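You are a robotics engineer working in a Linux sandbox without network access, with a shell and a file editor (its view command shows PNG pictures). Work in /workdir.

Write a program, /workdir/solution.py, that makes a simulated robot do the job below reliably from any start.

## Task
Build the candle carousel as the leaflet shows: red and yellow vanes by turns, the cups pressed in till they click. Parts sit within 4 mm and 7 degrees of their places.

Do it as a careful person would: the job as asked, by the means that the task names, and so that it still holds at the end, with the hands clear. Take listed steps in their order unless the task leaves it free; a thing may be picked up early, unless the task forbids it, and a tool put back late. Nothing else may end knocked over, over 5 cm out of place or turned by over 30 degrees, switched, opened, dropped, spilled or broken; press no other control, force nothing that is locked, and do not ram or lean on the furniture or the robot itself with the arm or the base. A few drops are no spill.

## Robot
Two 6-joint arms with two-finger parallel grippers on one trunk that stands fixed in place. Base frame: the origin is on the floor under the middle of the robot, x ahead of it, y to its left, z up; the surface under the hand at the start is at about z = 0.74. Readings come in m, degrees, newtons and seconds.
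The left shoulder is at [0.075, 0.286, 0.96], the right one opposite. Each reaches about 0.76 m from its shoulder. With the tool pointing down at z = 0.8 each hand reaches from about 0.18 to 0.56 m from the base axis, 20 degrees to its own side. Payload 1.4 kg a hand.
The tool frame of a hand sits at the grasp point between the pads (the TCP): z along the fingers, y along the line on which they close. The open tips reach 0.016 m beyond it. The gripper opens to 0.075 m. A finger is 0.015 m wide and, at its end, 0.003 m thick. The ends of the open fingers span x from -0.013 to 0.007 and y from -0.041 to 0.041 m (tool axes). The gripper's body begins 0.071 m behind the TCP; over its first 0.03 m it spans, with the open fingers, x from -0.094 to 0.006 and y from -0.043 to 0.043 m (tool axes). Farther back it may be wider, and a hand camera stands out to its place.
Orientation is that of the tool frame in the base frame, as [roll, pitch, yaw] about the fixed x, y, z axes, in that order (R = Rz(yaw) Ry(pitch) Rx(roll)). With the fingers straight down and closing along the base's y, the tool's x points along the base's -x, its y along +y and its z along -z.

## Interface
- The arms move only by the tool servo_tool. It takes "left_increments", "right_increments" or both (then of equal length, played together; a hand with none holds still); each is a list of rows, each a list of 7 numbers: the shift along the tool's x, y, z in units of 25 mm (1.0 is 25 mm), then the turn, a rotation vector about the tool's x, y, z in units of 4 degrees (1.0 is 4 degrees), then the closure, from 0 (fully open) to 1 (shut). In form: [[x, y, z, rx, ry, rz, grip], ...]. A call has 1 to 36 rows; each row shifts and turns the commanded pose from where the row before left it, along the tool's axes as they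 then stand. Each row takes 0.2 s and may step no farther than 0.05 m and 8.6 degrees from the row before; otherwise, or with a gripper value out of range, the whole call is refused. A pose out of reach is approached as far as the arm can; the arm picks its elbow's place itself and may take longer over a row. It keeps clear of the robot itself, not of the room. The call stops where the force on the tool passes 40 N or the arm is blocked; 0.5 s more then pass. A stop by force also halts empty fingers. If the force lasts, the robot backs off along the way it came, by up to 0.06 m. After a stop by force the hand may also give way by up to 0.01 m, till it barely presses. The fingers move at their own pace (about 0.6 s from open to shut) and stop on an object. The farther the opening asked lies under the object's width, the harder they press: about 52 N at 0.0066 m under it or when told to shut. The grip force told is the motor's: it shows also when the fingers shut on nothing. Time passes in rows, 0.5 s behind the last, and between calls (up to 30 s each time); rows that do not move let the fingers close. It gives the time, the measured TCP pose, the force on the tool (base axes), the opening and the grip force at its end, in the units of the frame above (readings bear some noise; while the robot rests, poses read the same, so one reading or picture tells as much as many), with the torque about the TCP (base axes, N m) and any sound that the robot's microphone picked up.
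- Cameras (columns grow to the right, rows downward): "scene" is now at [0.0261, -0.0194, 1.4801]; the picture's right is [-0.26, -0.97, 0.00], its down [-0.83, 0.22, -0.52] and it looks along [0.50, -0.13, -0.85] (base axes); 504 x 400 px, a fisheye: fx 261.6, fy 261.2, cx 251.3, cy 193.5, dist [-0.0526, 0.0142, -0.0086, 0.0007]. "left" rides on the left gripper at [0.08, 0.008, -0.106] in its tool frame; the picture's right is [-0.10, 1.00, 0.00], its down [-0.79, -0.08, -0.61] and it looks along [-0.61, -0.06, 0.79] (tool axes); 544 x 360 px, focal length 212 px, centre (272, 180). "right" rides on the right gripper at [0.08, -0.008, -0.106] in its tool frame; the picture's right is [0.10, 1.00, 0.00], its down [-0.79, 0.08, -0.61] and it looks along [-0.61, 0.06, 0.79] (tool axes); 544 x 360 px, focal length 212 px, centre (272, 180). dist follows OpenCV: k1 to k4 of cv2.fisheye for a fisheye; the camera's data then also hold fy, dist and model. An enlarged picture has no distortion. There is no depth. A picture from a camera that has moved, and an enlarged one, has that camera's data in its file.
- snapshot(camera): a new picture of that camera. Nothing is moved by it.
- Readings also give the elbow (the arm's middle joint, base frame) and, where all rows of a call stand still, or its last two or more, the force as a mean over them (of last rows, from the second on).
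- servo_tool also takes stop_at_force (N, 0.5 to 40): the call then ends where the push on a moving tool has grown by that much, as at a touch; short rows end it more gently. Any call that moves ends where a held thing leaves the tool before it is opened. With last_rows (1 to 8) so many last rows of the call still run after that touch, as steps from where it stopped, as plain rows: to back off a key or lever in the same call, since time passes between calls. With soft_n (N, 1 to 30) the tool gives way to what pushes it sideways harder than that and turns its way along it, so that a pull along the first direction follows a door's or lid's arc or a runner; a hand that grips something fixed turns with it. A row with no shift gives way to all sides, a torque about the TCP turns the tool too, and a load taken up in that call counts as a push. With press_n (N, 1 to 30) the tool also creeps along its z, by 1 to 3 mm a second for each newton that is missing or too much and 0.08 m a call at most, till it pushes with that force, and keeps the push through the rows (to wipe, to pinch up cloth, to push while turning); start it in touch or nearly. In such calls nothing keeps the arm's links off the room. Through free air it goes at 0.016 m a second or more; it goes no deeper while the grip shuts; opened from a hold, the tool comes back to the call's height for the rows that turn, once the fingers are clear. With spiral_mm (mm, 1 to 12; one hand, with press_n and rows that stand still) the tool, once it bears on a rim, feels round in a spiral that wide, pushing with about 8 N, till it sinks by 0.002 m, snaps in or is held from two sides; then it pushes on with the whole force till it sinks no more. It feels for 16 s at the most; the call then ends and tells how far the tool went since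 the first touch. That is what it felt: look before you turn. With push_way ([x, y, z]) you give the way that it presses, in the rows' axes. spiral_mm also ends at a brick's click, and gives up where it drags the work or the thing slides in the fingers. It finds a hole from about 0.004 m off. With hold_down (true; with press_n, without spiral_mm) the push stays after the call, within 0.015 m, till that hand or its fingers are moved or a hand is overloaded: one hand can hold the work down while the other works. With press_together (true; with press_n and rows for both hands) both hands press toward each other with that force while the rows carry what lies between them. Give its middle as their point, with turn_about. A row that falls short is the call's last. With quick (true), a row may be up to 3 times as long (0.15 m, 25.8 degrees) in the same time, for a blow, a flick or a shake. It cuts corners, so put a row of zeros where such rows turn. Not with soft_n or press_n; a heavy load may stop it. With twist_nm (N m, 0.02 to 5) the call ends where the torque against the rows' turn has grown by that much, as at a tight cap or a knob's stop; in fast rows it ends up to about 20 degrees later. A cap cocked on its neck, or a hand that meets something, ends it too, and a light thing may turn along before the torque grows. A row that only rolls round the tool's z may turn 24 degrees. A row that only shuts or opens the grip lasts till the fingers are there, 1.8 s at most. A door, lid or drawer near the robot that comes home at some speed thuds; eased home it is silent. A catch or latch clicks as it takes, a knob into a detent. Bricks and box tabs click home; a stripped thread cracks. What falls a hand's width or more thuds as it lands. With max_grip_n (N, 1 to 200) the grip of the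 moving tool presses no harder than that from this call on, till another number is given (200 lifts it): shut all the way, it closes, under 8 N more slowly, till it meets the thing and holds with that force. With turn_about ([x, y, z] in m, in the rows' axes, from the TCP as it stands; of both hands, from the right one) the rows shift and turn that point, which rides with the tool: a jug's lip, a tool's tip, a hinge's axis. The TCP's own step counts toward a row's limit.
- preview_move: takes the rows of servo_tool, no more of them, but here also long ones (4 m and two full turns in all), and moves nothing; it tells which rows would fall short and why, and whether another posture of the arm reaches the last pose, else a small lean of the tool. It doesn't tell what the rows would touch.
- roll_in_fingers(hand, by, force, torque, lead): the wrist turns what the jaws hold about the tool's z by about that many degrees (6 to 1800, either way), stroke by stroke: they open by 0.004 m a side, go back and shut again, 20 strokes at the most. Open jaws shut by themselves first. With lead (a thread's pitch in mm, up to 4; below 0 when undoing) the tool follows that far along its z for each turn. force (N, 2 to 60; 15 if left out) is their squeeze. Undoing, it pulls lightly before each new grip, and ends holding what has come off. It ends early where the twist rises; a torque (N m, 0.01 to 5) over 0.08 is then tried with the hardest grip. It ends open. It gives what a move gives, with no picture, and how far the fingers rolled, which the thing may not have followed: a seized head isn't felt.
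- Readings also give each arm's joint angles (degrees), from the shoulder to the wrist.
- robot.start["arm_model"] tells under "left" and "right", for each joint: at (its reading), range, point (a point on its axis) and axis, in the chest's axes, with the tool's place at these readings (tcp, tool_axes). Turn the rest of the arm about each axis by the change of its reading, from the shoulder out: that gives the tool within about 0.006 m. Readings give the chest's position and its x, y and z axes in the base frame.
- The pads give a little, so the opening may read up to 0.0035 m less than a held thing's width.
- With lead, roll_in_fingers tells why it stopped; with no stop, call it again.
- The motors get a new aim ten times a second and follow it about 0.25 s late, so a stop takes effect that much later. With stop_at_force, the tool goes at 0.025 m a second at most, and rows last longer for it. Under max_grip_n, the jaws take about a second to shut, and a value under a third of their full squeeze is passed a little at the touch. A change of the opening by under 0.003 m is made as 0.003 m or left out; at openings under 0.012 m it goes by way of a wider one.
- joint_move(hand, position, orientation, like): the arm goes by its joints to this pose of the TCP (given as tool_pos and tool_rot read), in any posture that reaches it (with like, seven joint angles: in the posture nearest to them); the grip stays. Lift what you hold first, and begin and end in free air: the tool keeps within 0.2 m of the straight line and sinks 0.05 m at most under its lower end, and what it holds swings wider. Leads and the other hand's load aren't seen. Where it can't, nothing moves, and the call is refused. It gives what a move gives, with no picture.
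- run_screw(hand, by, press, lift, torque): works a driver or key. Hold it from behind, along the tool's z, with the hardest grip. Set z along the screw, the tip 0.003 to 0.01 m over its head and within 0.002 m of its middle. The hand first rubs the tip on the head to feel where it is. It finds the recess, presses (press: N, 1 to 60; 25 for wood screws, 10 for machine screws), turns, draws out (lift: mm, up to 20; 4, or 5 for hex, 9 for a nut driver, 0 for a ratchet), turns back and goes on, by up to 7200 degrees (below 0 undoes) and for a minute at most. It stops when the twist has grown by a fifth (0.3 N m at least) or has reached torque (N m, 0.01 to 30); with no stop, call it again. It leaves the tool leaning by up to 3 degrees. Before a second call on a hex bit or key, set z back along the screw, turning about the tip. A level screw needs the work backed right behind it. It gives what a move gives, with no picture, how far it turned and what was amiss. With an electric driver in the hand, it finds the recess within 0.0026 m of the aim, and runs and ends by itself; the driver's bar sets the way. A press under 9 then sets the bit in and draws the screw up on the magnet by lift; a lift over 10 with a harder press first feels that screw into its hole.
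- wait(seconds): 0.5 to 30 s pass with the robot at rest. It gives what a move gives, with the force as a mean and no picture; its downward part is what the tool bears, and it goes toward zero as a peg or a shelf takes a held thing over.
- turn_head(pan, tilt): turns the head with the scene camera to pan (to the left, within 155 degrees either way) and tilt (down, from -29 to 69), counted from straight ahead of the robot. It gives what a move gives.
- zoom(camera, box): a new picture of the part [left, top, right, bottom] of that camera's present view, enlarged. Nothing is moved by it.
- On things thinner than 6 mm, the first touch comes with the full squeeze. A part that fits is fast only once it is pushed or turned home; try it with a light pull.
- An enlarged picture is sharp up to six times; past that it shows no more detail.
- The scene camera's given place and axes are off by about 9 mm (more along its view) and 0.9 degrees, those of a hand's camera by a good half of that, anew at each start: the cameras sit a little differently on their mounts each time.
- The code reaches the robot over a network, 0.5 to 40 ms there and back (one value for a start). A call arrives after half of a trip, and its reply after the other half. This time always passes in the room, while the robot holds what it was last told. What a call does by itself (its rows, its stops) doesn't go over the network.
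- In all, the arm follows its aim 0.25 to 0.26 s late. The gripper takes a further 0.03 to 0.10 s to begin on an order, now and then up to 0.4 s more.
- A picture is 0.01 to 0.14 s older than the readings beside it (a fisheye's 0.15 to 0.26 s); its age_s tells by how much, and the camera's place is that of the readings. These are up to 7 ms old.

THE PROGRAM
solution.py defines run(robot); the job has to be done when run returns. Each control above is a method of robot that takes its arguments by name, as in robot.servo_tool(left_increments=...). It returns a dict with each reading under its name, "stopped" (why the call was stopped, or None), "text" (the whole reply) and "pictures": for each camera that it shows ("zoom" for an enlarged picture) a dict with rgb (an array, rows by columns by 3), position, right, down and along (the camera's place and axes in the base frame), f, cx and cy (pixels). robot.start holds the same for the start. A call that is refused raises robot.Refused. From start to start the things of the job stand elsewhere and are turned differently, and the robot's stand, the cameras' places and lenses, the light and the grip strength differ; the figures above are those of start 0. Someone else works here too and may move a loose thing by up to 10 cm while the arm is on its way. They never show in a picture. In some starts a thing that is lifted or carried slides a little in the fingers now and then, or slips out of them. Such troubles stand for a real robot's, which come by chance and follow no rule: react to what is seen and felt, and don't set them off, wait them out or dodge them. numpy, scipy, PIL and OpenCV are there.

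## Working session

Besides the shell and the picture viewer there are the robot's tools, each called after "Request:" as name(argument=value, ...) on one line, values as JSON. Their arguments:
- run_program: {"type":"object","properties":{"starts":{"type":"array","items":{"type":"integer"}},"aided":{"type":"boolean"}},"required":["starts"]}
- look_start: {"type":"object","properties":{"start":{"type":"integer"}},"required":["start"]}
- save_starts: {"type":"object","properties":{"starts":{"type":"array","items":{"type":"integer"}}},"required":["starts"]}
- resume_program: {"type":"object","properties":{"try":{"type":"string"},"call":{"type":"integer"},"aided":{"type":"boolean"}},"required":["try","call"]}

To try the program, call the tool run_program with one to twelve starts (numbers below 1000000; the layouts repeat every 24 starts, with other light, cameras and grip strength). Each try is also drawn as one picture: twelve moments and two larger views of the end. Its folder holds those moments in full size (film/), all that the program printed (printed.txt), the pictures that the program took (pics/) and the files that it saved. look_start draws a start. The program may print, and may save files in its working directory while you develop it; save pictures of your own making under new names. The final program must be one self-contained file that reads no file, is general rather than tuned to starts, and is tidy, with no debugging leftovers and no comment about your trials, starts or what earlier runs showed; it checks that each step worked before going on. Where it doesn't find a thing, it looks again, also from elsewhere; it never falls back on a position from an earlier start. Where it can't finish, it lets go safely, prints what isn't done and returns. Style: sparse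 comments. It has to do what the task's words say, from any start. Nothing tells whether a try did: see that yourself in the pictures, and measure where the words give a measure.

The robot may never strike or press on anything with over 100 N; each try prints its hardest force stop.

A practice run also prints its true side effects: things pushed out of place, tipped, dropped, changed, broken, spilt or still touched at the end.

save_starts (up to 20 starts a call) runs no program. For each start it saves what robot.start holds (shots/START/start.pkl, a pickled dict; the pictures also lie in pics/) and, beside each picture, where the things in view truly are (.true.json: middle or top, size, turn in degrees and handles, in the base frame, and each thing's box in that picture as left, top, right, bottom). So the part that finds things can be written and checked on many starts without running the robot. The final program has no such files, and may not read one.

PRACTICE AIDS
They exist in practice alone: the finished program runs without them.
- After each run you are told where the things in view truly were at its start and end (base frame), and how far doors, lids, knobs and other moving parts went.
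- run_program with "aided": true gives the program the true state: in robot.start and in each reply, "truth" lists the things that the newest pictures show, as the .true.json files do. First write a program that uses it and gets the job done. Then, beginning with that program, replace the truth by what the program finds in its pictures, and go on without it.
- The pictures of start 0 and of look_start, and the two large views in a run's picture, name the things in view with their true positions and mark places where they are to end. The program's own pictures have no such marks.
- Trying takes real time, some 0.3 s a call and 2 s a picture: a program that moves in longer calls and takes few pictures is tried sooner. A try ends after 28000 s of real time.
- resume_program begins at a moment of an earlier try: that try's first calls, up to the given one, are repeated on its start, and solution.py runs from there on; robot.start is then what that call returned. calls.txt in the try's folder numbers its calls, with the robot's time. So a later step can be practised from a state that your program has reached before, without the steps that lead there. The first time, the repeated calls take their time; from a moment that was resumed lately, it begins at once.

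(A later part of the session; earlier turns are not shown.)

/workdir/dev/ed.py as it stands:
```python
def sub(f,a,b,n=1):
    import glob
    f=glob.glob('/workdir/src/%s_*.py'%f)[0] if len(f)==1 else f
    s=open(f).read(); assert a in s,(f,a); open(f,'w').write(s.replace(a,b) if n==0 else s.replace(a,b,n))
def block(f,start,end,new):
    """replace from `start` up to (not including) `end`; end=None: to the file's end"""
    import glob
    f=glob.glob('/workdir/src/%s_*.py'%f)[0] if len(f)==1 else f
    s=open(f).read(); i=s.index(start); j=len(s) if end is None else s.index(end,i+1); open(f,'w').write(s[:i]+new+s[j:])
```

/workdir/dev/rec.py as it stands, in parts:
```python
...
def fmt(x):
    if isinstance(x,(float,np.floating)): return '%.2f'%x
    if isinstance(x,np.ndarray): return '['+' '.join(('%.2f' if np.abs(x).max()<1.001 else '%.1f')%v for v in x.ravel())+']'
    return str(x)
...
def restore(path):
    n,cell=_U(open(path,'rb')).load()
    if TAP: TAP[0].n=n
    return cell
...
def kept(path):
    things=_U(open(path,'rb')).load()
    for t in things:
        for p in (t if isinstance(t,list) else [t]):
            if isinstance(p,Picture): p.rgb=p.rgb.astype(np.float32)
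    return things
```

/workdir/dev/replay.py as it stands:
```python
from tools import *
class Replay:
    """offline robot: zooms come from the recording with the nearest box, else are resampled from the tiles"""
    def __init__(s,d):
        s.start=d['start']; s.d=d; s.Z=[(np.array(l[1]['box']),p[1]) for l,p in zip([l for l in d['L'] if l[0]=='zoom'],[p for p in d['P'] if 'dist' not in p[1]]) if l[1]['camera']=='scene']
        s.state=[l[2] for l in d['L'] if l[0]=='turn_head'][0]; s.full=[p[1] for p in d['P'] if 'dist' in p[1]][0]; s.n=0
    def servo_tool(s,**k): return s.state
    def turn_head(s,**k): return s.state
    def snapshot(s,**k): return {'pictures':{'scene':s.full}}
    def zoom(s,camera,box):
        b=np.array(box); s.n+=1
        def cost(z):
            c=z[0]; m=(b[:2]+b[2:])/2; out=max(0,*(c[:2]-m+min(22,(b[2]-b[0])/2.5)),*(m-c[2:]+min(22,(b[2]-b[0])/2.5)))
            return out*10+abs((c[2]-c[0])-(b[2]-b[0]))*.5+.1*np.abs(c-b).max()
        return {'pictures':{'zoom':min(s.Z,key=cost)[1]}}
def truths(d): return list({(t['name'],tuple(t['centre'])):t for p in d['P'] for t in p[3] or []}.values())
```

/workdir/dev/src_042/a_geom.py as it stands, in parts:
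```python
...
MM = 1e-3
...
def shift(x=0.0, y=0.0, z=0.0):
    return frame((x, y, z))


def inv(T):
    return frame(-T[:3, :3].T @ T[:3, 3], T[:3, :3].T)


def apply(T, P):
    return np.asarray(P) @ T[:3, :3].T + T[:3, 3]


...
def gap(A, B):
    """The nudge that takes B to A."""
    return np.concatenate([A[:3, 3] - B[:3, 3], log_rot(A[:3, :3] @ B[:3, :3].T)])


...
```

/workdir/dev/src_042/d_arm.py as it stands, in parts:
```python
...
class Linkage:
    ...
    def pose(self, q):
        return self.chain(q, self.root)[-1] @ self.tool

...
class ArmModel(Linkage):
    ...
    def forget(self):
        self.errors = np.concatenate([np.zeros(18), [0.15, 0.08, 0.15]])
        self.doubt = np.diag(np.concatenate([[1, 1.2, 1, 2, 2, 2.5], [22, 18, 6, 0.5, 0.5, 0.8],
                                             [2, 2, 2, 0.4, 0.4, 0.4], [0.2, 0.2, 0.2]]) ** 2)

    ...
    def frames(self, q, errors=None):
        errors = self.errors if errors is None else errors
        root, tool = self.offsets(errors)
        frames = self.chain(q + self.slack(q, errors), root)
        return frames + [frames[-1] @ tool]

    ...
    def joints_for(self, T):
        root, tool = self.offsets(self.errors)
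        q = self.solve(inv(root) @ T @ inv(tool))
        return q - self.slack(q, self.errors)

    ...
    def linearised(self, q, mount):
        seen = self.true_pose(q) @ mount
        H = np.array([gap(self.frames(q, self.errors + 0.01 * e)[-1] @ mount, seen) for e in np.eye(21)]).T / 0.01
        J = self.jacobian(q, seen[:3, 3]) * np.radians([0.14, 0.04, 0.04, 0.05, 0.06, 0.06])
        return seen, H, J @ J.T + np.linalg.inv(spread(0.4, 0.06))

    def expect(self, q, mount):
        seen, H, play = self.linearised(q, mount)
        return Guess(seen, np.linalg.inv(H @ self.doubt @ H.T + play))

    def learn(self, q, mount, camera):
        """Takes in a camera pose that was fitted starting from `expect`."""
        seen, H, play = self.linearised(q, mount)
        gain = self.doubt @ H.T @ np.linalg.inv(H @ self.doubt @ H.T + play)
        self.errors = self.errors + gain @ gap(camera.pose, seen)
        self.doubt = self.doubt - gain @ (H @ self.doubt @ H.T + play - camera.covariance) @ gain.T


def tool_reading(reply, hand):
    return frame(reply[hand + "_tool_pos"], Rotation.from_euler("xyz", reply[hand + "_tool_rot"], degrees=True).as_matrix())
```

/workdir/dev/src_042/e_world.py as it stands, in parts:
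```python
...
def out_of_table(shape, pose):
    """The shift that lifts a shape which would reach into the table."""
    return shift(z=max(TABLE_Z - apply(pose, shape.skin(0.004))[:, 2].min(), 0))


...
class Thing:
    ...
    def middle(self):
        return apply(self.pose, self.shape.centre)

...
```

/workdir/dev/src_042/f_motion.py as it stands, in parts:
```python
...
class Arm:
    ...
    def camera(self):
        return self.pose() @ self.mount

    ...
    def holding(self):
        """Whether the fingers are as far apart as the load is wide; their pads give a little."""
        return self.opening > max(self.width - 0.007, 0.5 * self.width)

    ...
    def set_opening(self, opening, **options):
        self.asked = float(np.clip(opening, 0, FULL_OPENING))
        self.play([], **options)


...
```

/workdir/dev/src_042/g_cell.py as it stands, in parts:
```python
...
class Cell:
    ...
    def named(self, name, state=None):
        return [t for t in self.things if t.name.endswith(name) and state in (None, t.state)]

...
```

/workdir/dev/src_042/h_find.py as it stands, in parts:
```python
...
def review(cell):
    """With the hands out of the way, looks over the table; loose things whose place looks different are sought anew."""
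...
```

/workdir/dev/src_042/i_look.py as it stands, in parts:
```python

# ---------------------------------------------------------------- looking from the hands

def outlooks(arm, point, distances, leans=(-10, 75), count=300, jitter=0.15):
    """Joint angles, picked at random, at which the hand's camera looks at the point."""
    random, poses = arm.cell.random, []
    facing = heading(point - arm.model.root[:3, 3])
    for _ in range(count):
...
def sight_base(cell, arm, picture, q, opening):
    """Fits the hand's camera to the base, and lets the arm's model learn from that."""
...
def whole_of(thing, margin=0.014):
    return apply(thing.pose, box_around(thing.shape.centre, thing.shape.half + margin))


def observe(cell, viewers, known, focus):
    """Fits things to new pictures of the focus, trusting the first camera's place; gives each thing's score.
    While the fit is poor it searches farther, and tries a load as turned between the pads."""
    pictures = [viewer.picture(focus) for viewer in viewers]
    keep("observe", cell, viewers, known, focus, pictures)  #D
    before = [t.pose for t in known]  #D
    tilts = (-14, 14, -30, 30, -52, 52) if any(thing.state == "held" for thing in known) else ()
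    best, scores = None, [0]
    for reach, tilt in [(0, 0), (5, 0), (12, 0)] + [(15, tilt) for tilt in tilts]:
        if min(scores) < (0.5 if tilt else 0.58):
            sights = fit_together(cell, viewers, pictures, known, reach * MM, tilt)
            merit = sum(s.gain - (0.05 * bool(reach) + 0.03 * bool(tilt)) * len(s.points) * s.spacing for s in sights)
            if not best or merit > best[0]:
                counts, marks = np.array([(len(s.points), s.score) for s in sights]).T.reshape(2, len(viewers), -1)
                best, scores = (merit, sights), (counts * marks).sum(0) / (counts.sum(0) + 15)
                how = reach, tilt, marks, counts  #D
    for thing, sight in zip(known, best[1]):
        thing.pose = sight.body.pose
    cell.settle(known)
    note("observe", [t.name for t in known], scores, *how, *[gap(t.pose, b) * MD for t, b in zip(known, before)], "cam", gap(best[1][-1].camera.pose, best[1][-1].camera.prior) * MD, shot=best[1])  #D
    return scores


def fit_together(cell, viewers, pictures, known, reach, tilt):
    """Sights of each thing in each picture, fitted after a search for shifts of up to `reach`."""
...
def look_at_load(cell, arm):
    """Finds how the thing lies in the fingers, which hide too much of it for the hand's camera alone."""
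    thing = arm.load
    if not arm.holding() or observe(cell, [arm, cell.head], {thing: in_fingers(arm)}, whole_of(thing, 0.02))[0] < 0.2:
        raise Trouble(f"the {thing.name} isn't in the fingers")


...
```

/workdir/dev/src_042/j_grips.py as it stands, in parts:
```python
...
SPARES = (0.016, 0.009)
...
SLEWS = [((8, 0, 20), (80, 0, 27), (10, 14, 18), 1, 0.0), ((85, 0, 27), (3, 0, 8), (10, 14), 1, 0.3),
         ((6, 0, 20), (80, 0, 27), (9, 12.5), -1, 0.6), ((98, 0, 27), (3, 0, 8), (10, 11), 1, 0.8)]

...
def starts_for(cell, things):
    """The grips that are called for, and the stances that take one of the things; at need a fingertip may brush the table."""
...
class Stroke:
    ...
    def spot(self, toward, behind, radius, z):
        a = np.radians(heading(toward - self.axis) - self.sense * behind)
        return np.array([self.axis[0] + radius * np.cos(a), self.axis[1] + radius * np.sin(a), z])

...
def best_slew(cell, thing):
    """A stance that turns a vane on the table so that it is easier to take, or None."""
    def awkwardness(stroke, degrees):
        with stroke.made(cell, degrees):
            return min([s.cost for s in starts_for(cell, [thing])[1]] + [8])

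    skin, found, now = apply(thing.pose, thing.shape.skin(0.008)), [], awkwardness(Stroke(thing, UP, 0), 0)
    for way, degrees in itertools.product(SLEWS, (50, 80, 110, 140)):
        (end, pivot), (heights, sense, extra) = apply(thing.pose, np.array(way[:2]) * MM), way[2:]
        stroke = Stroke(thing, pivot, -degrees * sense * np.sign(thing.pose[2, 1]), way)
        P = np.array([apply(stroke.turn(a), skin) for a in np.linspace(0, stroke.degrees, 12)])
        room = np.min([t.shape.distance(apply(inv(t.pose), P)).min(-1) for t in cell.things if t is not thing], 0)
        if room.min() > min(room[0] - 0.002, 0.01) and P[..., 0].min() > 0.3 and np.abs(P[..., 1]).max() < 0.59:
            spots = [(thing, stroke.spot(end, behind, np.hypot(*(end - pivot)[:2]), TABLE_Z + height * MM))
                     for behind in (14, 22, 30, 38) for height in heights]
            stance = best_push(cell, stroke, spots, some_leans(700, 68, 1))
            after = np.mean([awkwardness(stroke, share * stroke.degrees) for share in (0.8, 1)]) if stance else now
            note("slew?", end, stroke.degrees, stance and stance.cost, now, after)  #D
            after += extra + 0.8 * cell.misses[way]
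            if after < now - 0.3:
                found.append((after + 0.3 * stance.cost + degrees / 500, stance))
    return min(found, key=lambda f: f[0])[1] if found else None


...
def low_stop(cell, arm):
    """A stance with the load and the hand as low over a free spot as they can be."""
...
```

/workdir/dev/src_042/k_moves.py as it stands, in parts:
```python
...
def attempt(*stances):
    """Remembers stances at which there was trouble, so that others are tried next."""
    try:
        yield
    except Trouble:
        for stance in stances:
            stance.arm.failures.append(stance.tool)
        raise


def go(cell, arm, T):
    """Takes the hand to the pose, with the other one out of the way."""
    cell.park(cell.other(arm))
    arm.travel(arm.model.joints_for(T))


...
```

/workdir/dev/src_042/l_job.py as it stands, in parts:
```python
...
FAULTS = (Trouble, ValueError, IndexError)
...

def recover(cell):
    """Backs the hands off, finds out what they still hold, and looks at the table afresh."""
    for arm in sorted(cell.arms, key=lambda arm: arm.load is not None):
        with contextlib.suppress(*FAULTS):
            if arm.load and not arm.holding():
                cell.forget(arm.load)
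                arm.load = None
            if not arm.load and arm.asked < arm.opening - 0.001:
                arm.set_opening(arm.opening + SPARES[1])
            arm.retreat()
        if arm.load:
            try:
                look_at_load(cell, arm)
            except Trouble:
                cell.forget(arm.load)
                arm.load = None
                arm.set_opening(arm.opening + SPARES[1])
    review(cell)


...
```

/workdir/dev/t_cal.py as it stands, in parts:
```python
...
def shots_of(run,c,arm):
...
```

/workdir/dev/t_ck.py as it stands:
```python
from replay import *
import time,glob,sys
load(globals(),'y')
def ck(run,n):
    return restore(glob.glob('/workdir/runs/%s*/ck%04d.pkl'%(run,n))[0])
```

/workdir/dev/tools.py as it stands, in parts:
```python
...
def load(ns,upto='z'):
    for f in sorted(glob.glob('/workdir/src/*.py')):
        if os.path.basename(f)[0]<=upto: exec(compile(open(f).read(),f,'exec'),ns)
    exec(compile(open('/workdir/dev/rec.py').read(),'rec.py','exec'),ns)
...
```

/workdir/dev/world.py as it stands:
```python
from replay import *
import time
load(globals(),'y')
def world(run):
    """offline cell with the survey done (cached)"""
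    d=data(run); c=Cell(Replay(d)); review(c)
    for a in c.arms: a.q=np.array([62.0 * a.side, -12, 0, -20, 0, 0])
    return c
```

```bash
cd /workdir/dev && cat > t_cal5.py <<'E'
from t_cal import *
import replay
run=glob.glob('/workdir/runs/042_start91*')[0]; c=restore(sorted(glob.glob(run+'/ck*.pkl'))[0]); arm=c.arms[1]
shots=shots_of(run,c,arm); E={'as run':arm.model.errors.copy()}
for name,cap in (('huber25',25),('huber15',15)):
    arm.model.forget()
    for shot in shots:
        e=arm.model.expect(shot[1],arm.mount); e0,d0=arm.model.errors.copy(),arm.model.doubt.copy(); s=sight_base(c,arm,*shot); g=gap(s.camera.pose,e.pose); w=min(1,cap/(g@e.known@g))
        arm.model.errors=e0+w*(arm.model.errors-e0); arm.model.doubt=d0+w*(arm.model.doubt-d0)
    E[name]=arm.model.errors.copy(); print(name,fmt(E[name]))
R={k:[] for k in E}
for f in sorted(glob.glob(run+'/k*_observe.pkl')):
    cell,viewers,known,focus,pics=kept(f)
    if len(viewers)<2 or getattr(viewers[1],'hand',None) is None or len(known)<2: continue
    cell.head.load=None; r=cell.arms[1]
    if viewers[1] is not r: continue
    s=max((fit_together(cell,viewers,pics,known,x*MM,0) for x in (0,12,22)),key=lambda s:sum(x.gain for x in s))
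    if min(x.score for x in s)<.4: continue
    P=s[0].body.pose[:3,3]; seen=apply(inv(s[-1].camera.pose),P); line=f[-17:-12]
    for k,e in E.items():
        d=apply(r.model.frames(r.q,e)[-1]@r.mount,seen)-P; R[k].append(np.linalg.norm(d)); line+=' %s %s'%(k,fmt(d*1000))
    print(line,fmt(r.q),flush=True)
print({k:round(1000*float(np.sqrt(np.mean(np.square(v)))),1) for k,v in R.items()})
E
OMP_NUM_THREADS=1 python3 t_cal5.py
```

```text
huber25 [0.1 1.8 -1.4 4.7 -0.2 6.5 10.8 7.3 4.5 -0.3 -0.7 0.0 -4.7 -0.3 3.2 -0.4 -0.5 -0.1 0.2 -0.1 0.5]
huber15 [0.1 1.6 -1.2 4.6 -0.2 6.5 11.7 7.5 4.2 -0.3 -0.7 0.0 -5.0 -0.2 3.1 -0.4 -0.5 -0.1 0.2 -0.1 0.4]
k0279 as run [18.3 -0.5 17.6] huber25 [2.7 -6.4 1.8] huber15 [2.9 -6.4 1.8] [17.3 22.9 40.7 -107.4 36.3 -100.7]
k0285 as run [17.7 -1.1 16.4] huber25 [2.1 -7.0 0.7] huber15 [2.3 -7.1 0.6] [17.3 22.9 40.7 -107.3 36.3 -100.7]
k0296 as run [18.0 -1.7 16.7] huber25 [2.4 -7.6 1.0] huber15 [2.6 -7.7 0.9] [17.3 23.0 40.8 -107.4 36.3 -100.8]
k0333 as run [4.6 8.6 12.7] huber25 [3.1 -1.8 4.0] huber15 [3.3 -1.7 4.0] [30.7 18.6 23.3 -72.4 3.9 -2.6]
k0339 as run [4.9 9.2 12.1] huber25 [3.4 -1.2 3.4] huber15 [3.6 -1.2 3.4] [30.7 18.7 23.3 -72.3 3.9 -2.7]
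k0352 as run [5.7 8.6 13.1] huber25 [4.2 -1.8 4.4] huber15 [4.4 -1.8 4.4] [30.8 18.7 23.4 -72.4 3.8 -2.6]
k0371 as run [9.9 11.5 15.3] huber25 [1.3 -2.5 3.0] huber15 [1.6 -2.7 3.1] [36.0 18.7 35.9 -98.1 -0.2 -70.1]
k0375 as run [10.3 10.7 15.3] huber25 [1.8 -3.3 3.0] huber15 [2.1 -3.6 3.1] [36.0 18.7 36.0 -98.2 -0.2 -70.1]
k0384 as run [9.5 9.4 16.4] huber25 [0.9 -4.7 4.2] huber15 [1.2 -4.9 4.3] [36.0 18.7 36.1 -98.2 -0.2 -70.1]
k0403 as run [11.1 5.6 3.0] huber25 [0.84 0.88 -0.45] huber15 [0.75 0.74 -0.40] [36.4 24.4 54.4 -139.1 -4.3 87.8]
k0407 as run [10.8 5.5 3.7] huber25 [0.62 0.75 0.27] huber15 [0.53 0.62 0.32] [36.5 24.4 54.4 -139.1 -4.3 87.8]
k0414 as run [12.1 5.3 4.4] huber25 [1.9 0.5 0.9] huber15 [1.8 0.4 1.0] [36.5 24.4 54.4 -139.0 -4.3 87.7]
k0446 as run [7.1 13.4 15.8] huber25 [1.0 -0.6 3.9] huber15 [1.3 -0.7 3.9] [35.7 18.0 22.4 -71.4 9.3 -49.0]
k0451 as run [6.1 11.9 15.8] huber25 [-0.0 -2.2 3.8] huber15 [0.3 -2.3 3.8] [35.7 18.1 22.4 -71.3 9.3 -49.1]
k0492 as run [2.2 7.5 19.8] huber25 [2.7 -0.3 6.2] huber15 [2.6 -0.0 5.8] [12.9 7.6 27.1 -51.7 13.3 37.0]
k0496 as run [1.9 6.8 19.4] huber25 [2.4 -1.0 5.8] huber15 [2.3 -0.7 5.4] [12.9 7.7 27.2 -51.8 13.3 37.1]
k0543 as run [-5.4 -0.2 3.4] huber25 [2.4 -5.5 1.4] huber15 [2.9 -5.3 1.6] [24.9 41.1 -33.0 -26.2 -6.4 -0.7]
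k0551 as run [-8.6 1.0 3.6] huber25 [-0.7 -4.3 1.7] huber15 [-0.2 -4.1 1.9] [24.9 41.2 -33.1 -26.3 -6.4 -0.7]
k0591 as run [-1.9 7.7 9.9] huber25 [-0.6 -2.3 3.1] huber15 [-0.4 -2.3 3.0] [42.3 15.5 19.7 -60.0 -6.4 15.2]
k0594 as run [-2.2 7.0 10.3] huber25 [-0.8 -2.9 3.4] huber15 [-0.6 -3.0 3.3] [42.3 15.5 19.8 -60.0 -6.4 15.2]
k0604 as run [-1.2 7.6 10.0] huber25 [0.1 -2.5 3.2] huber15 [0.3 -2.5 3.1] [42.3 15.6 19.9 -60.1 -6.5 15.2]
k0638 as run [5.3 0.7 15.7] huber25 [3.8 -6.2 4.7] huber15 [3.7 -5.8 4.4] [7.5 12.9 35.0 -66.6 14.1 33.1]
k0643 as run [5.1 -0.7 14.6] huber25 [3.7 -7.6 3.6] huber15 [3.6 -7.2 3.3] [7.6 12.9 35.0 -66.6 14.0 33.1]
k0658 as run [7.6 -5.2 16.1] huber25 [6.1 -12.1 5.2] huber15 [6.0 -11.7 4.9] [7.6 12.9 35.0 -66.5 14.1 33.2]
k0692 as run [1.8 -0.4 5.5] huber25 [5.3 -4.8 1.2] huber15 [5.7 -4.5 1.5] [21.1 38.8 -19.6 -45.9 9.3 1.0]
k0695 as run [1.9 -0.3 5.8] huber25 [5.4 -4.7 1.6] huber15 [5.8 -4.4 1.8] [21.1 38.8 -19.6 -45.9 9.3 1.0]
k0702 as run [2.3 -3.8 7.5] huber25 [5.8 -8.1 3.2] huber15 [6.2 -7.9 3.5] [21.1 38.8 -19.6 -46.0 9.3 1.1]
k1220 as run [-6.4 1.0 18.8] huber25 [2.9 0.4 8.1] huber15 [3.0 0.8 7.7] [-6.5 6.7 -5.4 -22.3 31.7 68.4]
k1226 as run [-6.8 1.2 17.9] huber25 [2.5 0.6 7.2] huber15 [2.5 1.0 6.8] [-6.5 6.8 -5.5 -22.3 31.7 68.3]
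k1240 as run [-4.6 1.8 18.2] huber25 [4.6 1.2 7.4] huber15 [4.7 1.6 7.0] [-6.4 6.8 -5.5 -22.3 31.8 68.4]
{'as run': 17.3, 'huber25': 6.8, 'huber15': 6.7}
```

```bash
cd /workdir && sed -n 110,292p src/f_motion.py; cat src/g_cell.py
```

```text
        return None

    def follow(self, legs, force=None):
        """Takes the joints along each leg; the command leads them by their sag and, the way they go, by their friction.
        In touch, `force` is what the load's foot is to push with besides."""
        senses = [np.clip((leg[-1] - leg[0]) / 0.2, -1, 1) for leg in legs]
        sag = self.sag if force is None else self.sag + self.give(force)
        joints = [leg[1:] + sag + 0.8 * self.FRICTION * sense for leg, sense in zip(legs, senses)]
        taken_up = sag + 0.6 * self.FRICTION * senses[0]
        if (np.abs(taken_up - self.lead()) > self.FRICTION).any():
            joints.insert(0, [self.q + taken_up])
        why = self.play(np.vstack(joints))
        lead, moved = self.lead(), self.q - legs[-1][0]
        if not why and force is None and self.push() < 3.5:
            self.sag += 0.25 * (np.abs(moved) > 0.2) * (lead - 0.8 * self.FRICTION * np.sign(moved) - self.sag)
            self.sag = np.clip(self.sag, lead - self.FRICTION, lead + self.FRICTION)
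        return why

    def give(self, force, q=None, point=None):
        """By how many degrees the joints give when a point, unless told the load's foot or the TCP, pushes with that force."""
        if q is None:
            q, point = self.q, (self.load.pose if self.load else self.pose())[:3, 3]
        return force @ self.model.jacobian(q, point)[..., :3, :] / self.STIFFNESS

    def lead(self):
        return np.nan_to_num(self.model.angles(self.aim) - self.q)

    def push(self):
        return float(np.linalg.norm(self.force))

    def regain_aim(self):
        """After a stop the command is known only roughly; a move by the joints to where the arm is sets it afresh."""
        reply, hand = self.cell.reply, self.hand
        try:
            self.cell.call("joint_move", hand=hand, position=reply[hand + "_tool_pos"], orientation=reply[hand + "_tool_rot"],
                           like=reply[hand + "_joint angles"])
        except self.cell.robot.Refused:
            return
        self.aim, self.sag, self.aim_lost = tool_reading(reply, hand), np.zeros(6), False

    def plan(self, goal, margin, fenced=False, grace=0.0):
        """A clear way to the goal, or None; a fenced one keeps low over the middle of the table.
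        Within `grace` of its ends it need be no clearer than they are."""
        opening, load = max(self.opening, self.asked * (not self.load)), self.carried()
        ends = np.array([self.q, goal])
        tools = self.model.true_pose(ends)
        places = tools[:, :3, 3]
        lo = np.minimum(places.min(0) - 0.01, [0.34, -0.48, 0])
        hi = np.maximum(places.max(0) + [0.01, 0.01, 0.06], [0.64, 0.48, 0.92])

        def room(q):
            P = self.model.true_pose(q)[:, :3, 3]
            outside = np.maximum(lo - P, P - hi).max(1) * fenced
            return np.minimum(self.clearance(q, opening, load), FAR - outside)

        at_ends = room(ends)

        def clear_between(a, b):
            q = np.linspace(a, b, int(self.sweep(b - a) / 0.012) + 2)
            need = (at_ends - 0.002 + 0.12 * np.maximum(self.sweep(q[:, None] - ends) - grace, 0)).min(1)
            return bool((room(q) >= np.minimum(need, margin)).all())

        if clear_between(*ends):
            return ends
        exits = self.model.joints_for(np.vstack([T for d in (0.03, 0.07) for T in (tools @ shift(z=-d), shift(z=d) @ tools)]))
        exits = exits[self.model.room(exits) > 2]
        for count in (30, 120):
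            t = np.clip(self.cell.random.uniform(-0.4, 1.4, (8 * count, 1)), 0, 1)
            nodes = ends[0] * (1 - t) + ends[1] * t
            nodes += (self.cell.random.normal(size=nodes.shape) * [14, 16, 16, 22, 20, 20] + [0, -14, 0, 0, 0, 0]) \
                * self.cell.random.uniform(0.2, 1.6, t.shape)
            nodes = nodes[self.model.room(nodes) > 4][:3 * count]
            way = route(*ends, np.vstack([exits, nodes[room(nodes) > margin + 0.005][:count]]), clear_between, self.sweep)
            if way is not None:
                return way
        return None

    def travel(self, goal, margin=0.022):
        """Goes to the joint angles along a way that is clear."""
        if np.isnan(goal).any():
            raise Trouble(f"the {self.hand} hand doesn't reach that far")
        if self.aim_lost and self.clearance(self.q, self.opening, self.carried())[0] > 0.008:
            self.regain_aim()
        for terms in [(margin, True)] * bool(self.load) + [(margin, False), (margin, False, 0.06), (margin / 2, False, 0.06)]:
            way = self.plan(goal, *terms)
            if way is not None:
                break
        else:
            raise Trouble(f"no clear way for the {self.hand} arm")
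        legs = []
        for a, b in zip(way, way[1:]):
            T = self.model.pose(np.linspace(a, b, 200))
            shifts = np.linalg.norm(np.diff(T[:, :3, 3], axis=0), axis=1)
            turned = np.linalg.norm(np.diff(T[:, :3, :3], axis=0), axis=(1, 2)) / np.sqrt(2)
            done = np.concatenate([[0], np.cumsum(np.maximum(shifts / 0.042, np.degrees(turned) / 7.6))])
            marks = np.interp(np.linspace(0, done[-1], int(done[-1]) + 2), done, np.linspace(0, 1, 200))
            legs.append(a + np.append(marks, [1.0] * (len(legs) < len(way) - 2))[:, None] * (b - a))
        why = self.follow(legs)
        if why:
            raise Trouble(f"the {self.hand} arm was stopped on its way ({why})")

    def ease(self):
        """Takes the push off whatever the hand bears on."""
        for _ in range(3):
            if self.push() > 3.5:
                self.play([self.q + self.sag], 0.03)

    def leg(self, T, point, start=None):
        """Joint angles along which a point of the tool goes straight to where it is at the true pose T."""
        now = (self.pose() if start is None else start) @ frame(point)
        left = gap(T @ frame(point), now)
        left[3:] *= np.linalg.norm(left[3:]) > np.radians(0.8)
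        n = int(max(np.linalg.norm(left[:3]) / 0.008, np.linalg.norm(left[3:]) / 0.06)) + 3 - (start is not None)
        leg = self.model.joints_for(np.array([nudge(now, left * i / n) for i in range(n + 1)]) @ frame(-point))
        if self.model.room(leg).min() < -1:
            raise Trouble(f"the {self.hand} hand doesn't reach that far")
        return leg + self.q - self.model.joints_for(self.pose())

    def step(self, T, point=np.zeros(3), force=None, limit=8.0):
        why = self.follow([self.leg(T, point)], force)
        if why or self.push() > limit:
            self.ease()
            raise Trouble(f"the {self.hand} hand was stopped ({why or 'it met something'})")

    def reach(self, T, tolerance, axes=np.eye(3), tries=6, point=np.zeros(3)):
        """Closes in on the true pose T till a point of the tool is within so many mm along the axes."""
        for i in range(tries + 1):
            left = gap(T @ frame(point), self.pose() @ frame(point))
            if (np.abs(left[:3] @ axes) / MM < tolerance).all() and np.linalg.norm(left[3:]) < np.radians(1.2):
                return True
            if i < tries:
                self.step(T, point)
        return False

    def glide(self, T, stride=0.02):
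        """Goes straight to the true pose T, setting itself right after each stride."""
        start = self.pose()
        n = int(np.linalg.norm(T[:3, 3] - start[:3, 3]) / stride) + 1
        for i in range(n):
            self.step(between(start, T, (i + 1) / n))

    def retreat(self):
        """Leaves whatever the hand is near, by the clearest of a few short moves."""
        self.ease()
        for _ in range(5):
            now, load = self.pose(), self.carried()
            if self.clearance(self.q, self.opening, load)[0] > 0.012:
                return
            ways = unit([UP, -now[:3, 2], UP - now[:3, 2], UP - 0.3 * now[:3, 2]])
            q = self.model.joints_for(np.array([[shift(*(way * d)) @ now for way in ways] for d in (0.006, 0.012, 0.024)]))
            able = np.nonzero(self.model.room(q).min(0) > 0)[0]
            if not len(able):
                return
            clear = [self.clearance(q[:, i], self.opening, load).mean() + 0.005 * (i == (load is None)) for i in able]
            self.glide(shift(*(0.024 * ways[able[np.argmax(clear)]])) @ now, 0.013)

    def picture(self, points):
        """An enlarged picture from the hand that holds these points."""
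        P, view = apply(inv(self.camera()), points), self.view
        pixels = P[:, :2] / np.maximum(P[:, 2:], 0.02) * view["f"] + [view["cx"], view["cy"]]
        return Picture(self.cell.enlarge(self.hand, view, pixels), self.gains, self.reading @ self.told_mount)

    def screens(self):
        """What this arm hides from a camera."""
        centres, radii = self.balls(self.q, self.opening)
        big = radii > 0.0075
        return [Thing("fingers", fingers(self.opening, True), self.pose()),
                Thing("arm", Balls(centres[big], radii[big]), np.eye(4))]

    def set_opening(self, opening, **options):
        self.asked = float(np.clip(opening, 0, FULL_OPENING))
        self.play([], **options)


def ball_gaps(centres, radii, others, other_radii):
    near = np.linalg.norm(others - np.clip(others, centres.min((0, 1)), centres.max((0, 1))), axis=1) < other_radii + 0.1
    least = np.full(len(centres), FAR + 0.01)
    if near.any():
        others, other_radii = others[near], other_radii[near]
        i, j = np.nonzero(((centres > others.min(0) - 0.15) & (centres < others.max(0) + 0.15)).all(-1))
        if len(i):
            np.minimum.at(least, i, (cdist(centres[i, j], others) - other_radii).min(1) - radii[j])
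    return least


# ---------------------------------------------------------------- the robot and its head

def box_around(centre, half):
    return np.asarray(centre) + np.array(list(itertools.product((-1, 1), repeat=3))) * half


class Head:
    def __init__(self, cell):
        self.cell, self.gains, self.load = cell, np.ones(3), None
        cell.call("turn_head", pan=0, tilt=56)
        self.view = lens_of(cell.robot.snapshot(camera="scene")["pictures"]["scene"])
        self.pose = camera_pose(self.view)

    def camera(self):
        return self.pose

    def picture(self, points):
        """An enlarged picture from the head that holds these points."""
        P, view = apply(inv(self.pose), points), self.view
        off = np.hypot(P[:, 0], P[:, 1]) + 1e-9
        theta = np.arctan2(off, P[:, 2])
        bent = theta * (1 + sum(k * theta ** (2 * i + 2) for i, k in enumerate(view["dist"])))
        pixels = P[:, :2] * (bent / off)[:, None] * [view["f"], view["fy"]] + [view["cx"], view["cy"]]
        return Picture(self.cell.enlarge("scene", view, pixels), self.gains, camera_pose(view))


class Cell:
    def __init__(self, robot):
        self.robot, self.reply, self.things = robot, robot.start, []
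        self.arms = [Arm(self, hand) for hand in HANDS]
        self.head = self.base = None
        self.clicks, self.strokes, self.misses = 0, 0, collections.Counter()
        self.random = np.random.default_rng(0)

    def call(self, control, **arguments):
        self.reply = getattr(self.robot, control)(**arguments)
        self.clicks += any(sound in self.reply["text"].partition("heard")[2] for sound in ("snap", "click"))
        for arm in self.arms:
            arm.read(self.reply)
        return self.reply

    def enlarge(self, camera, view, pixels):
        size = view["size"]
        lo, hi = np.clip(pixels.min(0), 0, size), np.clip(pixels.max(0), 0, size)
        shape = np.ones(2) if camera == "scene" else size / size[0]
        half = shape * min(max(((hi - lo) / shape).max(), size[0] / 6), (size / shape).min()) / 2
        middle = np.clip((lo + hi) / 2, half, size - half)
        box = np.clip([middle - half, middle + half], 0, size).ravel().tolist()
        return self.robot.zoom(camera=camera, box=box)["pictures"]["zoom"]

    def other(self, arm):
        return self.arms[arm is self.arms[0]]

    def named(self, name, state=None):
        return [t for t in self.things if t.name.endswith(name) and state in (None, t.state)]

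    def children(self, parent):
        return [t for t in self.things if t.parent is parent]

    def forget(self, thing):
        for child in self.children(thing):
            self.forget(child)
        self.things = [t for t in self.things if t is not thing]

    def settle(self, moved):
        """Brings holds, seats and all that rides on these things in line with their new poses."""
        for thing in moved:
            for arm in self.arms:
                if arm.load is thing:
                    arm.hold = inv(arm.pose()) @ thing.pose
            if thing.parent:
                thing.seat = inv(thing.parent.pose) @ thing.pose
            for child in self.children(thing):
                if child not in moved:
                    child.pose = thing.pose @ child.seat
                    self.settle([child])

    @contextlib.contextmanager
    def supposing(self, thing, pose):
        """Has the thing stand elsewhere for a while, in thought."""
        before, thing.pose = thing.pose, pose
        self.settle([thing] if thing.state == "set" else [])
        try:
            yield
        finally:
            thing.pose = before
            self.settle([thing] if thing.state == "set" else [])

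    def turned(self, degrees):
        turntable = self.named("turntable", "set")[0]
        return self.supposing(turntable, turntable.pose @ turn("z", degrees))

    def park(self, arm):
        """Takes the arm aside; a load stays low over the table."""
        goal = arm.rest
        if arm.load:
            places = [shift(x, y * arm.side, z) for z in np.arange(0.85, 1.1, 0.04)
                      for x, y in ((0.4, 0.4), (0.45, 0.34), (0.37, 0.32), (0.48, 0.42))]
            q = arm.model.joints_for(np.array(places) @ leaning(10 * arm.side, 30))
            q = q[arm.model.room(q) > 6]
            q[:, 5] = arm.q[5]
            goal = q[np.argmax(np.minimum(arm.clearance(q, arm.opening, arm.carried(), mate=False), 0.03))]
        if arm.sweep(goal - arm.q) > 0.03:
            arm.travel(goal)

    def screens(self, eye, point, radius, but=(), more=()):
        """The things and arms that may hide something within `radius` of the point."""
        ray, reach = unit(point - eye), np.linalg.norm(point - eye)
        found = []
        for t in [*self.things, *more, *(s for arm in self.arms for s in arm.screens())]:
            if t.name == "arm":
                found.append(t)
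            elif t not in but and t.name != "leaflet":
                to = t.middle() - eye
                if np.linalg.norm(to - ray * np.clip(to @ ray, 0, reach)) < radius + t.shape.radius:
                    found.append(t)
        return found
```

```bash
cd /workdir/dev && cat > e_tmp.py <<'E'
from ed import *
block('d','    def learn(self','def tool_reading','''    def learn(self, q, mount, camera):
        """Takes in a camera pose that was fitted starting from `expect`; one that is far from it counts for less."""
        seen, H, play = self.linearised(q, mount)
        surprise, scatter = gap(camera.pose, seen), H @ self.doubt @ H.T + play
        gain, trust = self.doubt @ H.T @ np.linalg.inv(scatter), 25 / max(surprise @ camera.known @ surprise, 25)
        self.errors = self.errors + trust * gain @ surprise
        self.doubt = self.doubt - trust * gain @ (scatter - camera.covariance) @ gain.T


''')
sub('i','tilts = (-14, 14, -30, 30, -52, 52) if','tilts = (-14, 14, -30, 30, -52, 52, -72, 72) if')
sub('i','[(0, 0), (5, 0), (12, 0)] + [(15, tilt) for tilt in tilts]:\n        if min(scores) < (0.5 if tilt else 0.58):','[(0, 0), (5, 0), (12, 0), (24, 0)] + [(15, tilt) for tilt in tilts]:\n        if min(scores) < (0.5 if reach > 12 else 0.58):')
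sub('i','''    for thing, sight in zip(known, best[1]):
        thing.pose = sight.body.pose
''','''    for thing, sight, score in zip(known, best[1], scores):
        if score >= UNSEEN:
            thing.pose = sight.body.pose
''')
sub('i','whole_of(thing, 0.02))[0] < 0.2:','whole_of(thing, 0.02))[0] < UNSEEN:')
sub('i','''looking from the hands

''','''looking from the hands

UNSEEN = 0.2  # a fit that scores less tells nothing


''')
sub('j','((98, 0, 27), (3, 0, 8), (10, 11), 1, 0.8)]','((98, 0, 27), (3, 0, 8), (10, 11, 12), 1, 0.8),\n         ((104, 0, 27), (3, 0, 8), (10, 11), 1, 1.0)]')
sub('j','for behind in (14, 22, 30, 38) for height','for behind in (14, 18, 22, 30, 38) for height')
sub('j','SLEWS, (50, 80, 110, 140))','SLEWS, (50, 65, 80, 110, 140))')
sub('l','''            except Trouble:
                cell.forget(arm.load)
                arm.load = None
                arm.set_opening(arm.opening + SPARES[1])
    review(cell)
''','''            except Trouble:
                give_up_load(cell, arm)
    review(cell)
''')
sub('l','''def recover(cell):''','''def give_up_load(cell, arm):
    """Opens the fingers on a load that can't be made out; if they still hold something, low over a free spot."""
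    if arm.holding():
        with contextlib.suppress(*FAULTS):
            go(cell, arm, shift(z=0.02) @ low_stop(cell, arm).tool)
    cell.forget(arm.load)
    arm.load = None
    arm.set_opening(arm.opening + SPARES[1])


def recover(cell):''')
E
python3 e_tmp.py && cat > t_slew3.py <<'E'
from t_ck import *
for run,n in (('042_start91',1369),('031_start67',1069)):
  c=ck(run,n); th=c.named('yellow vane','loose')[0]; th.pose=out_of_table(th.shape,th.pose)@th.pose
  for name,errs in (('as run',None),('huber',[0.1,1.8,-1.4,4.7,-0.2,6.5,10.8,7.3,4.5,-0.3,-0.7,0.0,-4.7,-0.3,3.2,-0.4,-0.5,-0.1,0.2,-0.1,0.5])):
    if errs: c.arms[1].model.errors=np.array(errs)
    t=time.time(); print(run,name,fmt(th.middle()*1000),'takes',len(starts_for(c,[th])[1])); s=best_slew(c,th)
    print('->',s and (s.arm.hand,round(s.cost,2),s.target[0].degrees,s.target[0].way,fmt(s.arm.model.joints_for(s.tool))),'%.0f s'%(time.time()-t))
E
cat > t_var2.py <<'E'
from world import *
import world as W,glob
for o in pickle.load(open('/tmp/allobs.pkl','rb')):
    if min(o[3])<0.5:
        f=glob.glob('/workdir/runs/%s/k%04d_observe.pkl'%(o[0],o[1]))[0]
        cell,viewers,known,focus,pics=kept(f)
        if cell.head: cell.head.load=None
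        for v,p in zip(viewers,pics): v.picture=lambda focus,p=p:p
        got=[]; W.note=lambda *a,**k: got.append(a); t=time.process_time()
        s=observe(cell,viewers,known,focus); a=got[-1]
        if a[3]>12 or min(s)<.33: print(o[0],o[1],o[3],o[4:6],'->',fmt(s),a[3],a[4],*[fmt(x) for x in a[7:]],'%.0f s'%(time.process_time()-t),flush=True)
E
(OMP_NUM_THREADS=1 python3 t_slew3.py > /tmp/a0.txt 2>&1 & OMP_NUM_THREADS=1 timeout 560 python3 t_var2.py > /tmp/a1.txt 2>&1; wait); grep -v "None" /tmp/a0.txt; cat /tmp/a1.txt
```

```text
042_start91 as run [813.5 -327.5 747.6] takes 0
  slew? [0.78 -0.35 0.74] -50.00 2.52 8 6.09
  slew? [0.78 -0.35 0.74] -65.00 2.43 8 3.64
  slew? [0.78 -0.35 0.74] -80.00 2.40 8 3.88
  slew? [0.77 -0.36 0.74] -50.00 2.02 8 6.09
  slew? [0.77 -0.36 0.74] -65.00 2.04 8 3.64
  slew? [0.77 -0.36 0.74] -80.00 2.09 8 3.88
-> ('right', np.float64(2.43), np.float64(-65.0), ((98, 0, 27), (3, 0, 8), (10, 11, 12), 1, 0.8), '[-8.3 85.2 -49.8 -102.3 -3.5 -75.3]') 21 s
042_start91 huber [813.5 -327.5 747.6] takes 0
  slew? [0.79 -0.34 0.75] -50.00 3.40 8 5.71
  slew? [0.79 -0.34 0.75] -65.00 3.29 8 3.72
  slew? [0.79 -0.34 0.75] -80.00 3.26 8 3.95
  slew? [0.78 -0.35 0.74] -50.00 1.95 8 5.71
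  slew? [0.78 -0.35 0.74] -65.00 1.91 8 3.72
  slew? [0.78 -0.35 0.74] -80.00 1.94 8 3.95
  slew? [0.78 -0.35 0.74] -110.00 2.29 8 5.90
  slew? [0.77 -0.36 0.74] -50.00 1.75 8 5.71
  slew? [0.77 -0.36 0.74] -65.00 1.74 8 3.72
  slew? [0.77 -0.36 0.74] -80.00 1.77 8 3.95
  slew? [0.77 -0.36 0.74] -110.00 2.08 8 5.90
-> ('right', np.float64(3.29), np.float64(-65.0), ((85, 0, 27), (3, 0, 8), (10, 14), 1, 0.3), '[-7.6 86.7 -53.5 -100.2 -4.3 -74.8]') 23 s
031_start67 as run [816.0 -350.0 747.5] takes 0
  slew? [0.78 -0.37 0.74] -50.00 2.30 8 5.70
  slew? [0.78 -0.37 0.74] -65.00 2.26 8 3.63
  slew? [0.78 -0.37 0.74] -80.00 2.22 8 3.88
  slew? [0.78 -0.37 0.74] -110.00 2.58 8 5.87
  slew? [0.77 -0.38 0.74] -50.00 1.76 8 5.70
  slew? [0.77 -0.38 0.74] -65.00 1.82 8 3.63
  slew? [0.77 -0.38 0.74] -80.00 1.84 8 3.88
  slew? [0.77 -0.38 0.74] -110.00 2.92 8 5.87
-> ('right', np.float64(2.26), np.float64(-65.0), ((98, 0, 27), (3, 0, 8), (10, 11, 12), 1, 0.8), '[-8.4 83.1 -45.3 -105.6 -4.2 -74.9]') 19 s
031_start67 huber [816.0 -350.0 747.5] takes 0
  slew? [0.78 -0.37 0.74] -50.00 2.38 8 5.71
  slew? [0.78 -0.37 0.74] -65.00 2.32 8 3.69
  slew? [0.78 -0.37 0.74] -80.00 2.29 8 3.95
  slew? [0.78 -0.37 0.74] -110.00 2.88 8 5.90
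  slew? [0.77 -0.38 0.74] -50.00 1.86 8 5.71
  slew? [0.77 -0.38 0.74] -65.00 1.88 8 3.69
  slew? [0.77 -0.38 0.74] -80.00 1.90 8 3.95
  slew? [0.77 -0.38 0.74] -110.00 2.31 8 5.90
-> ('right', np.float64(2.32), np.float64(-65.0), ((98, 0, 27), (3, 0, 8), (10, 11, 12), 1, 0.8), '[-10.2 84.1 -47.3 -103.7 -3.6 -74.4]') 19 s
042_start91 279 [0.3, 0.5] (0, 0) -> [0.54 0.64] 24 0 [-1.7 1.5 1.8 -0.4 0.4 0.2] [-0.4 0.1 0.1 -1.1 0.6 0.3] cam [-11.3 1.8 -9.9 -0.7 2.0 0.3] 2 s
042_start91 285 [0.3, 0.51] (0, 0) -> [0.52 0.66] 24 0 [0.7 0.9 1.2 0.3 -0.5 1.3] [0.2 -1.1 0.1 -1.6 0.3 0.3] cam [-10.8 1.5 -9.1 -0.6 1.9 0.5] 2 s
042_start91 296 [0.29, 0.47] (0, 0) -> [0.47 0.57] 24 0 [0.07 0.40 -0.51 -0.31 -0.21 -0.40] [0.9 0.9 0.9 -1.8 -1.0 0.5] cam [-11.1 2.1 -9.4 -0.8 1.8 0.7] 6 s
042_start91 352 [0.27, 0.47] (0, 0) -> [0.46 0.59] 24 0 [-0.9 0.4 -1.0 -0.6 -0.5 -0.4] [0.05 0.31 0.15 -0.19 -0.71 0.02] cam [-5.1 -6.2 -9.6 -0.7 0.4 -0.2] 7 s
042_start91 371 [0.4, 0.6] (15, -14) -> [0.53 0.64] 24 0 [-1.6 1.2 2.1 -0.5 0.5 -0.5] [0.2 -0.7 0.2 -2.0 -0.0 0.4] cam [-7.8 -7.6 -10.7 -0.5 1.0 -0.7] 2 s
042_start91 375 [0.4, 0.63] (12, 0) -> [0.53 0.67] 24 0 [-0.40 0.27 0.01 -0.30 0.17 0.14] [0.0 -1.3 -0.4 1.0 0.5 0.0] cam [-8.3 -7.0 -10.8 -0.5 1.0 -0.6] 2 s
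042_start91 384 [0.26, 0.41] (0, 0) -> [0.47 0.62] 24 0 [0.2 0.0 -0.5 -1.2 0.2 2.6] [0.4 -1.4 -0.5 1.2 -0.2 -0.1] cam [-7.2 -7.5 -11.4 -0.2 1.1 -0.3] 7 s
042_start91 403 [0.47, 0.7] (12, 0) -> [0.51 0.70] 24 0 [-2.2 0.5 2.3 -0.5 0.1 -0.4] [1.2 -0.6 0.3 -1.4 -1.6 0.0] cam [-7.1 -7.6 -3.8 0.8 1.2 0.2] 2 s
042_start91 414 [0.43, 0.67] (12, 0) -> [0.43 0.67] 24 0 [-1.1 0.4 -0.6 -0.5 -0.4 -0.2] [-0.36 0.41 0.16 0.57 -0.62 -0.28] cam [-8.8 -7.4 -4.5 0.5 0.8 0.4] 6 s
042_start91 451 [0.39, 0.45] (0, 0) -> [0.64 0.68] 24 0 [1.2 2.0 -0.5 0.1 -0.1 0.5] [0.2 0.0 0.1 0.1 -0.1 -2.0] cam [-4.6 -8.3 -12.8 -0.6 0.5 -0.4] 1 s
042_start91 492 [0.47, 0.44] (0, 0) -> [0.62 0.65] 24 0 [-1.0 -0.9 -0.3 -0.6 0.0 -0.2] [0.15 -0.12 0.09 -0.17 -0.51 -0.94] cam [-1.5 -2.0 -11.3 -1.1 0.8 -0.4] 2 s
042_start91 496 [0.48, 0.64] (15, -14) -> [0.61 0.66] 24 0 [-0.11 -0.77 -0.81 0.02 -0.61 0.60] [0.32 0.33 0.27 -0.26 -0.61 -0.25] cam [-1.2 -1.9 -11.4 -0.9 0.8 -0.4] 1 s
042_start91 638 [0.66, 0.45] (15, -14) -> [0.67 0.65] 24 0 [-1.6 0.8 1.4 -0.2 -0.2 -4.4] [0.1 0.2 -0.1 -1.4 -1.2 -0.1] cam [-1.7 0.8 -9.7 -0.7 1.0 0.2] 1 s
042_start91 658 [0.59, 0.38] (15, -14) -> [0.59 0.52] 24 0 [-3.2 3.2 -0.4 0.1 0.1 4.8] [-1.7 2.2 0.2 0.7 0.3 -4.4] cam [-2.0 5.4 -10.6 -0.7 1.0 0.7] 1 s
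042_start91 786 [0.76, 0.14] (15, 52) -> [0.77 0.64] 24 0 [6.9 -3.2 11.9 -1.3 -0.3 0.1] [-9.1 -3.2 1.1 -1.4 -0.3 0.7] cam [3.2 -1.6 3.9 -1.1 -0.4 0.3] 1 s
042_start91 788 [0.12] (15, 52) -> [0.33] 15 -72 [38.3 50.7 -49.7 -8.7 -28.6 -60.6] cam [-0.37 -0.09 0.72 0.03 -0.30 0.04] 1 s
042_start91 816 [0.33] (0, 0) -> [0.47] 24 0 [5.4 3.7 14.6 -1.6 0.8 -0.2] cam [-0.9 -3.0 0.1 0.4 -0.0 -0.3] 1 s
042_start91 836 [0.47] (15, -14) -> [0.51] 24 0 [6.3 -6.7 13.9 -3.0 -2.3 -1.2] cam [-2.4 -2.8 -3.9 0.7 -0.2 0.3] 0 s
042_start91 938 [0.4] (0, 0) -> [0.53] 24 0 [1.1 0.9 3.2 4.1 -1.0 2.8] cam [-2.5 -0.0 8.8 -0.0 -0.5 0.2] 0 s
042_start91 1220 [0.37, 0.45] (0, 0) -> [0.63 0.59] 24 0 [-1.6 -0.2 -0.9 -0.2 -0.8 0.4] [0.06 -0.28 -0.16 -0.62 -0.59 0.17] cam [2.9 2.1 -13.3 -0.5 0.8 -0.8] 1 s
042_start91 1226 [0.37, 0.44] (0, 0) -> [0.61 0.58] 24 0 [1.0 -0.6 0.9 0.1 -0.4 2.2] [0.3 -0.4 -0.3 -1.4 -0.9 -0.8] cam [3.1 2.0 -12.7 -0.5 0.8 -0.8] 1 s
042_start91 1240 [0.6, 0.45] (0, 0) -> [0.67 0.59] 24 0 [-1.0 0.4 -0.3 1.3 0.1 -1.7] [-0.24 0.11 0.61 -0.74 0.08 -0.76] cam [0.9 1.3 -13.3 -0.4 0.8 -0.9] 1 s
042_start91 1326 [0.4] (12, 0) -> [0.55] 15 -72 [9.2 -18.7 36.9 -62.9 -6.7 18.1] cam [-1.7 0.5 1.1 0.2 -0.3 0.8] 2 s
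```

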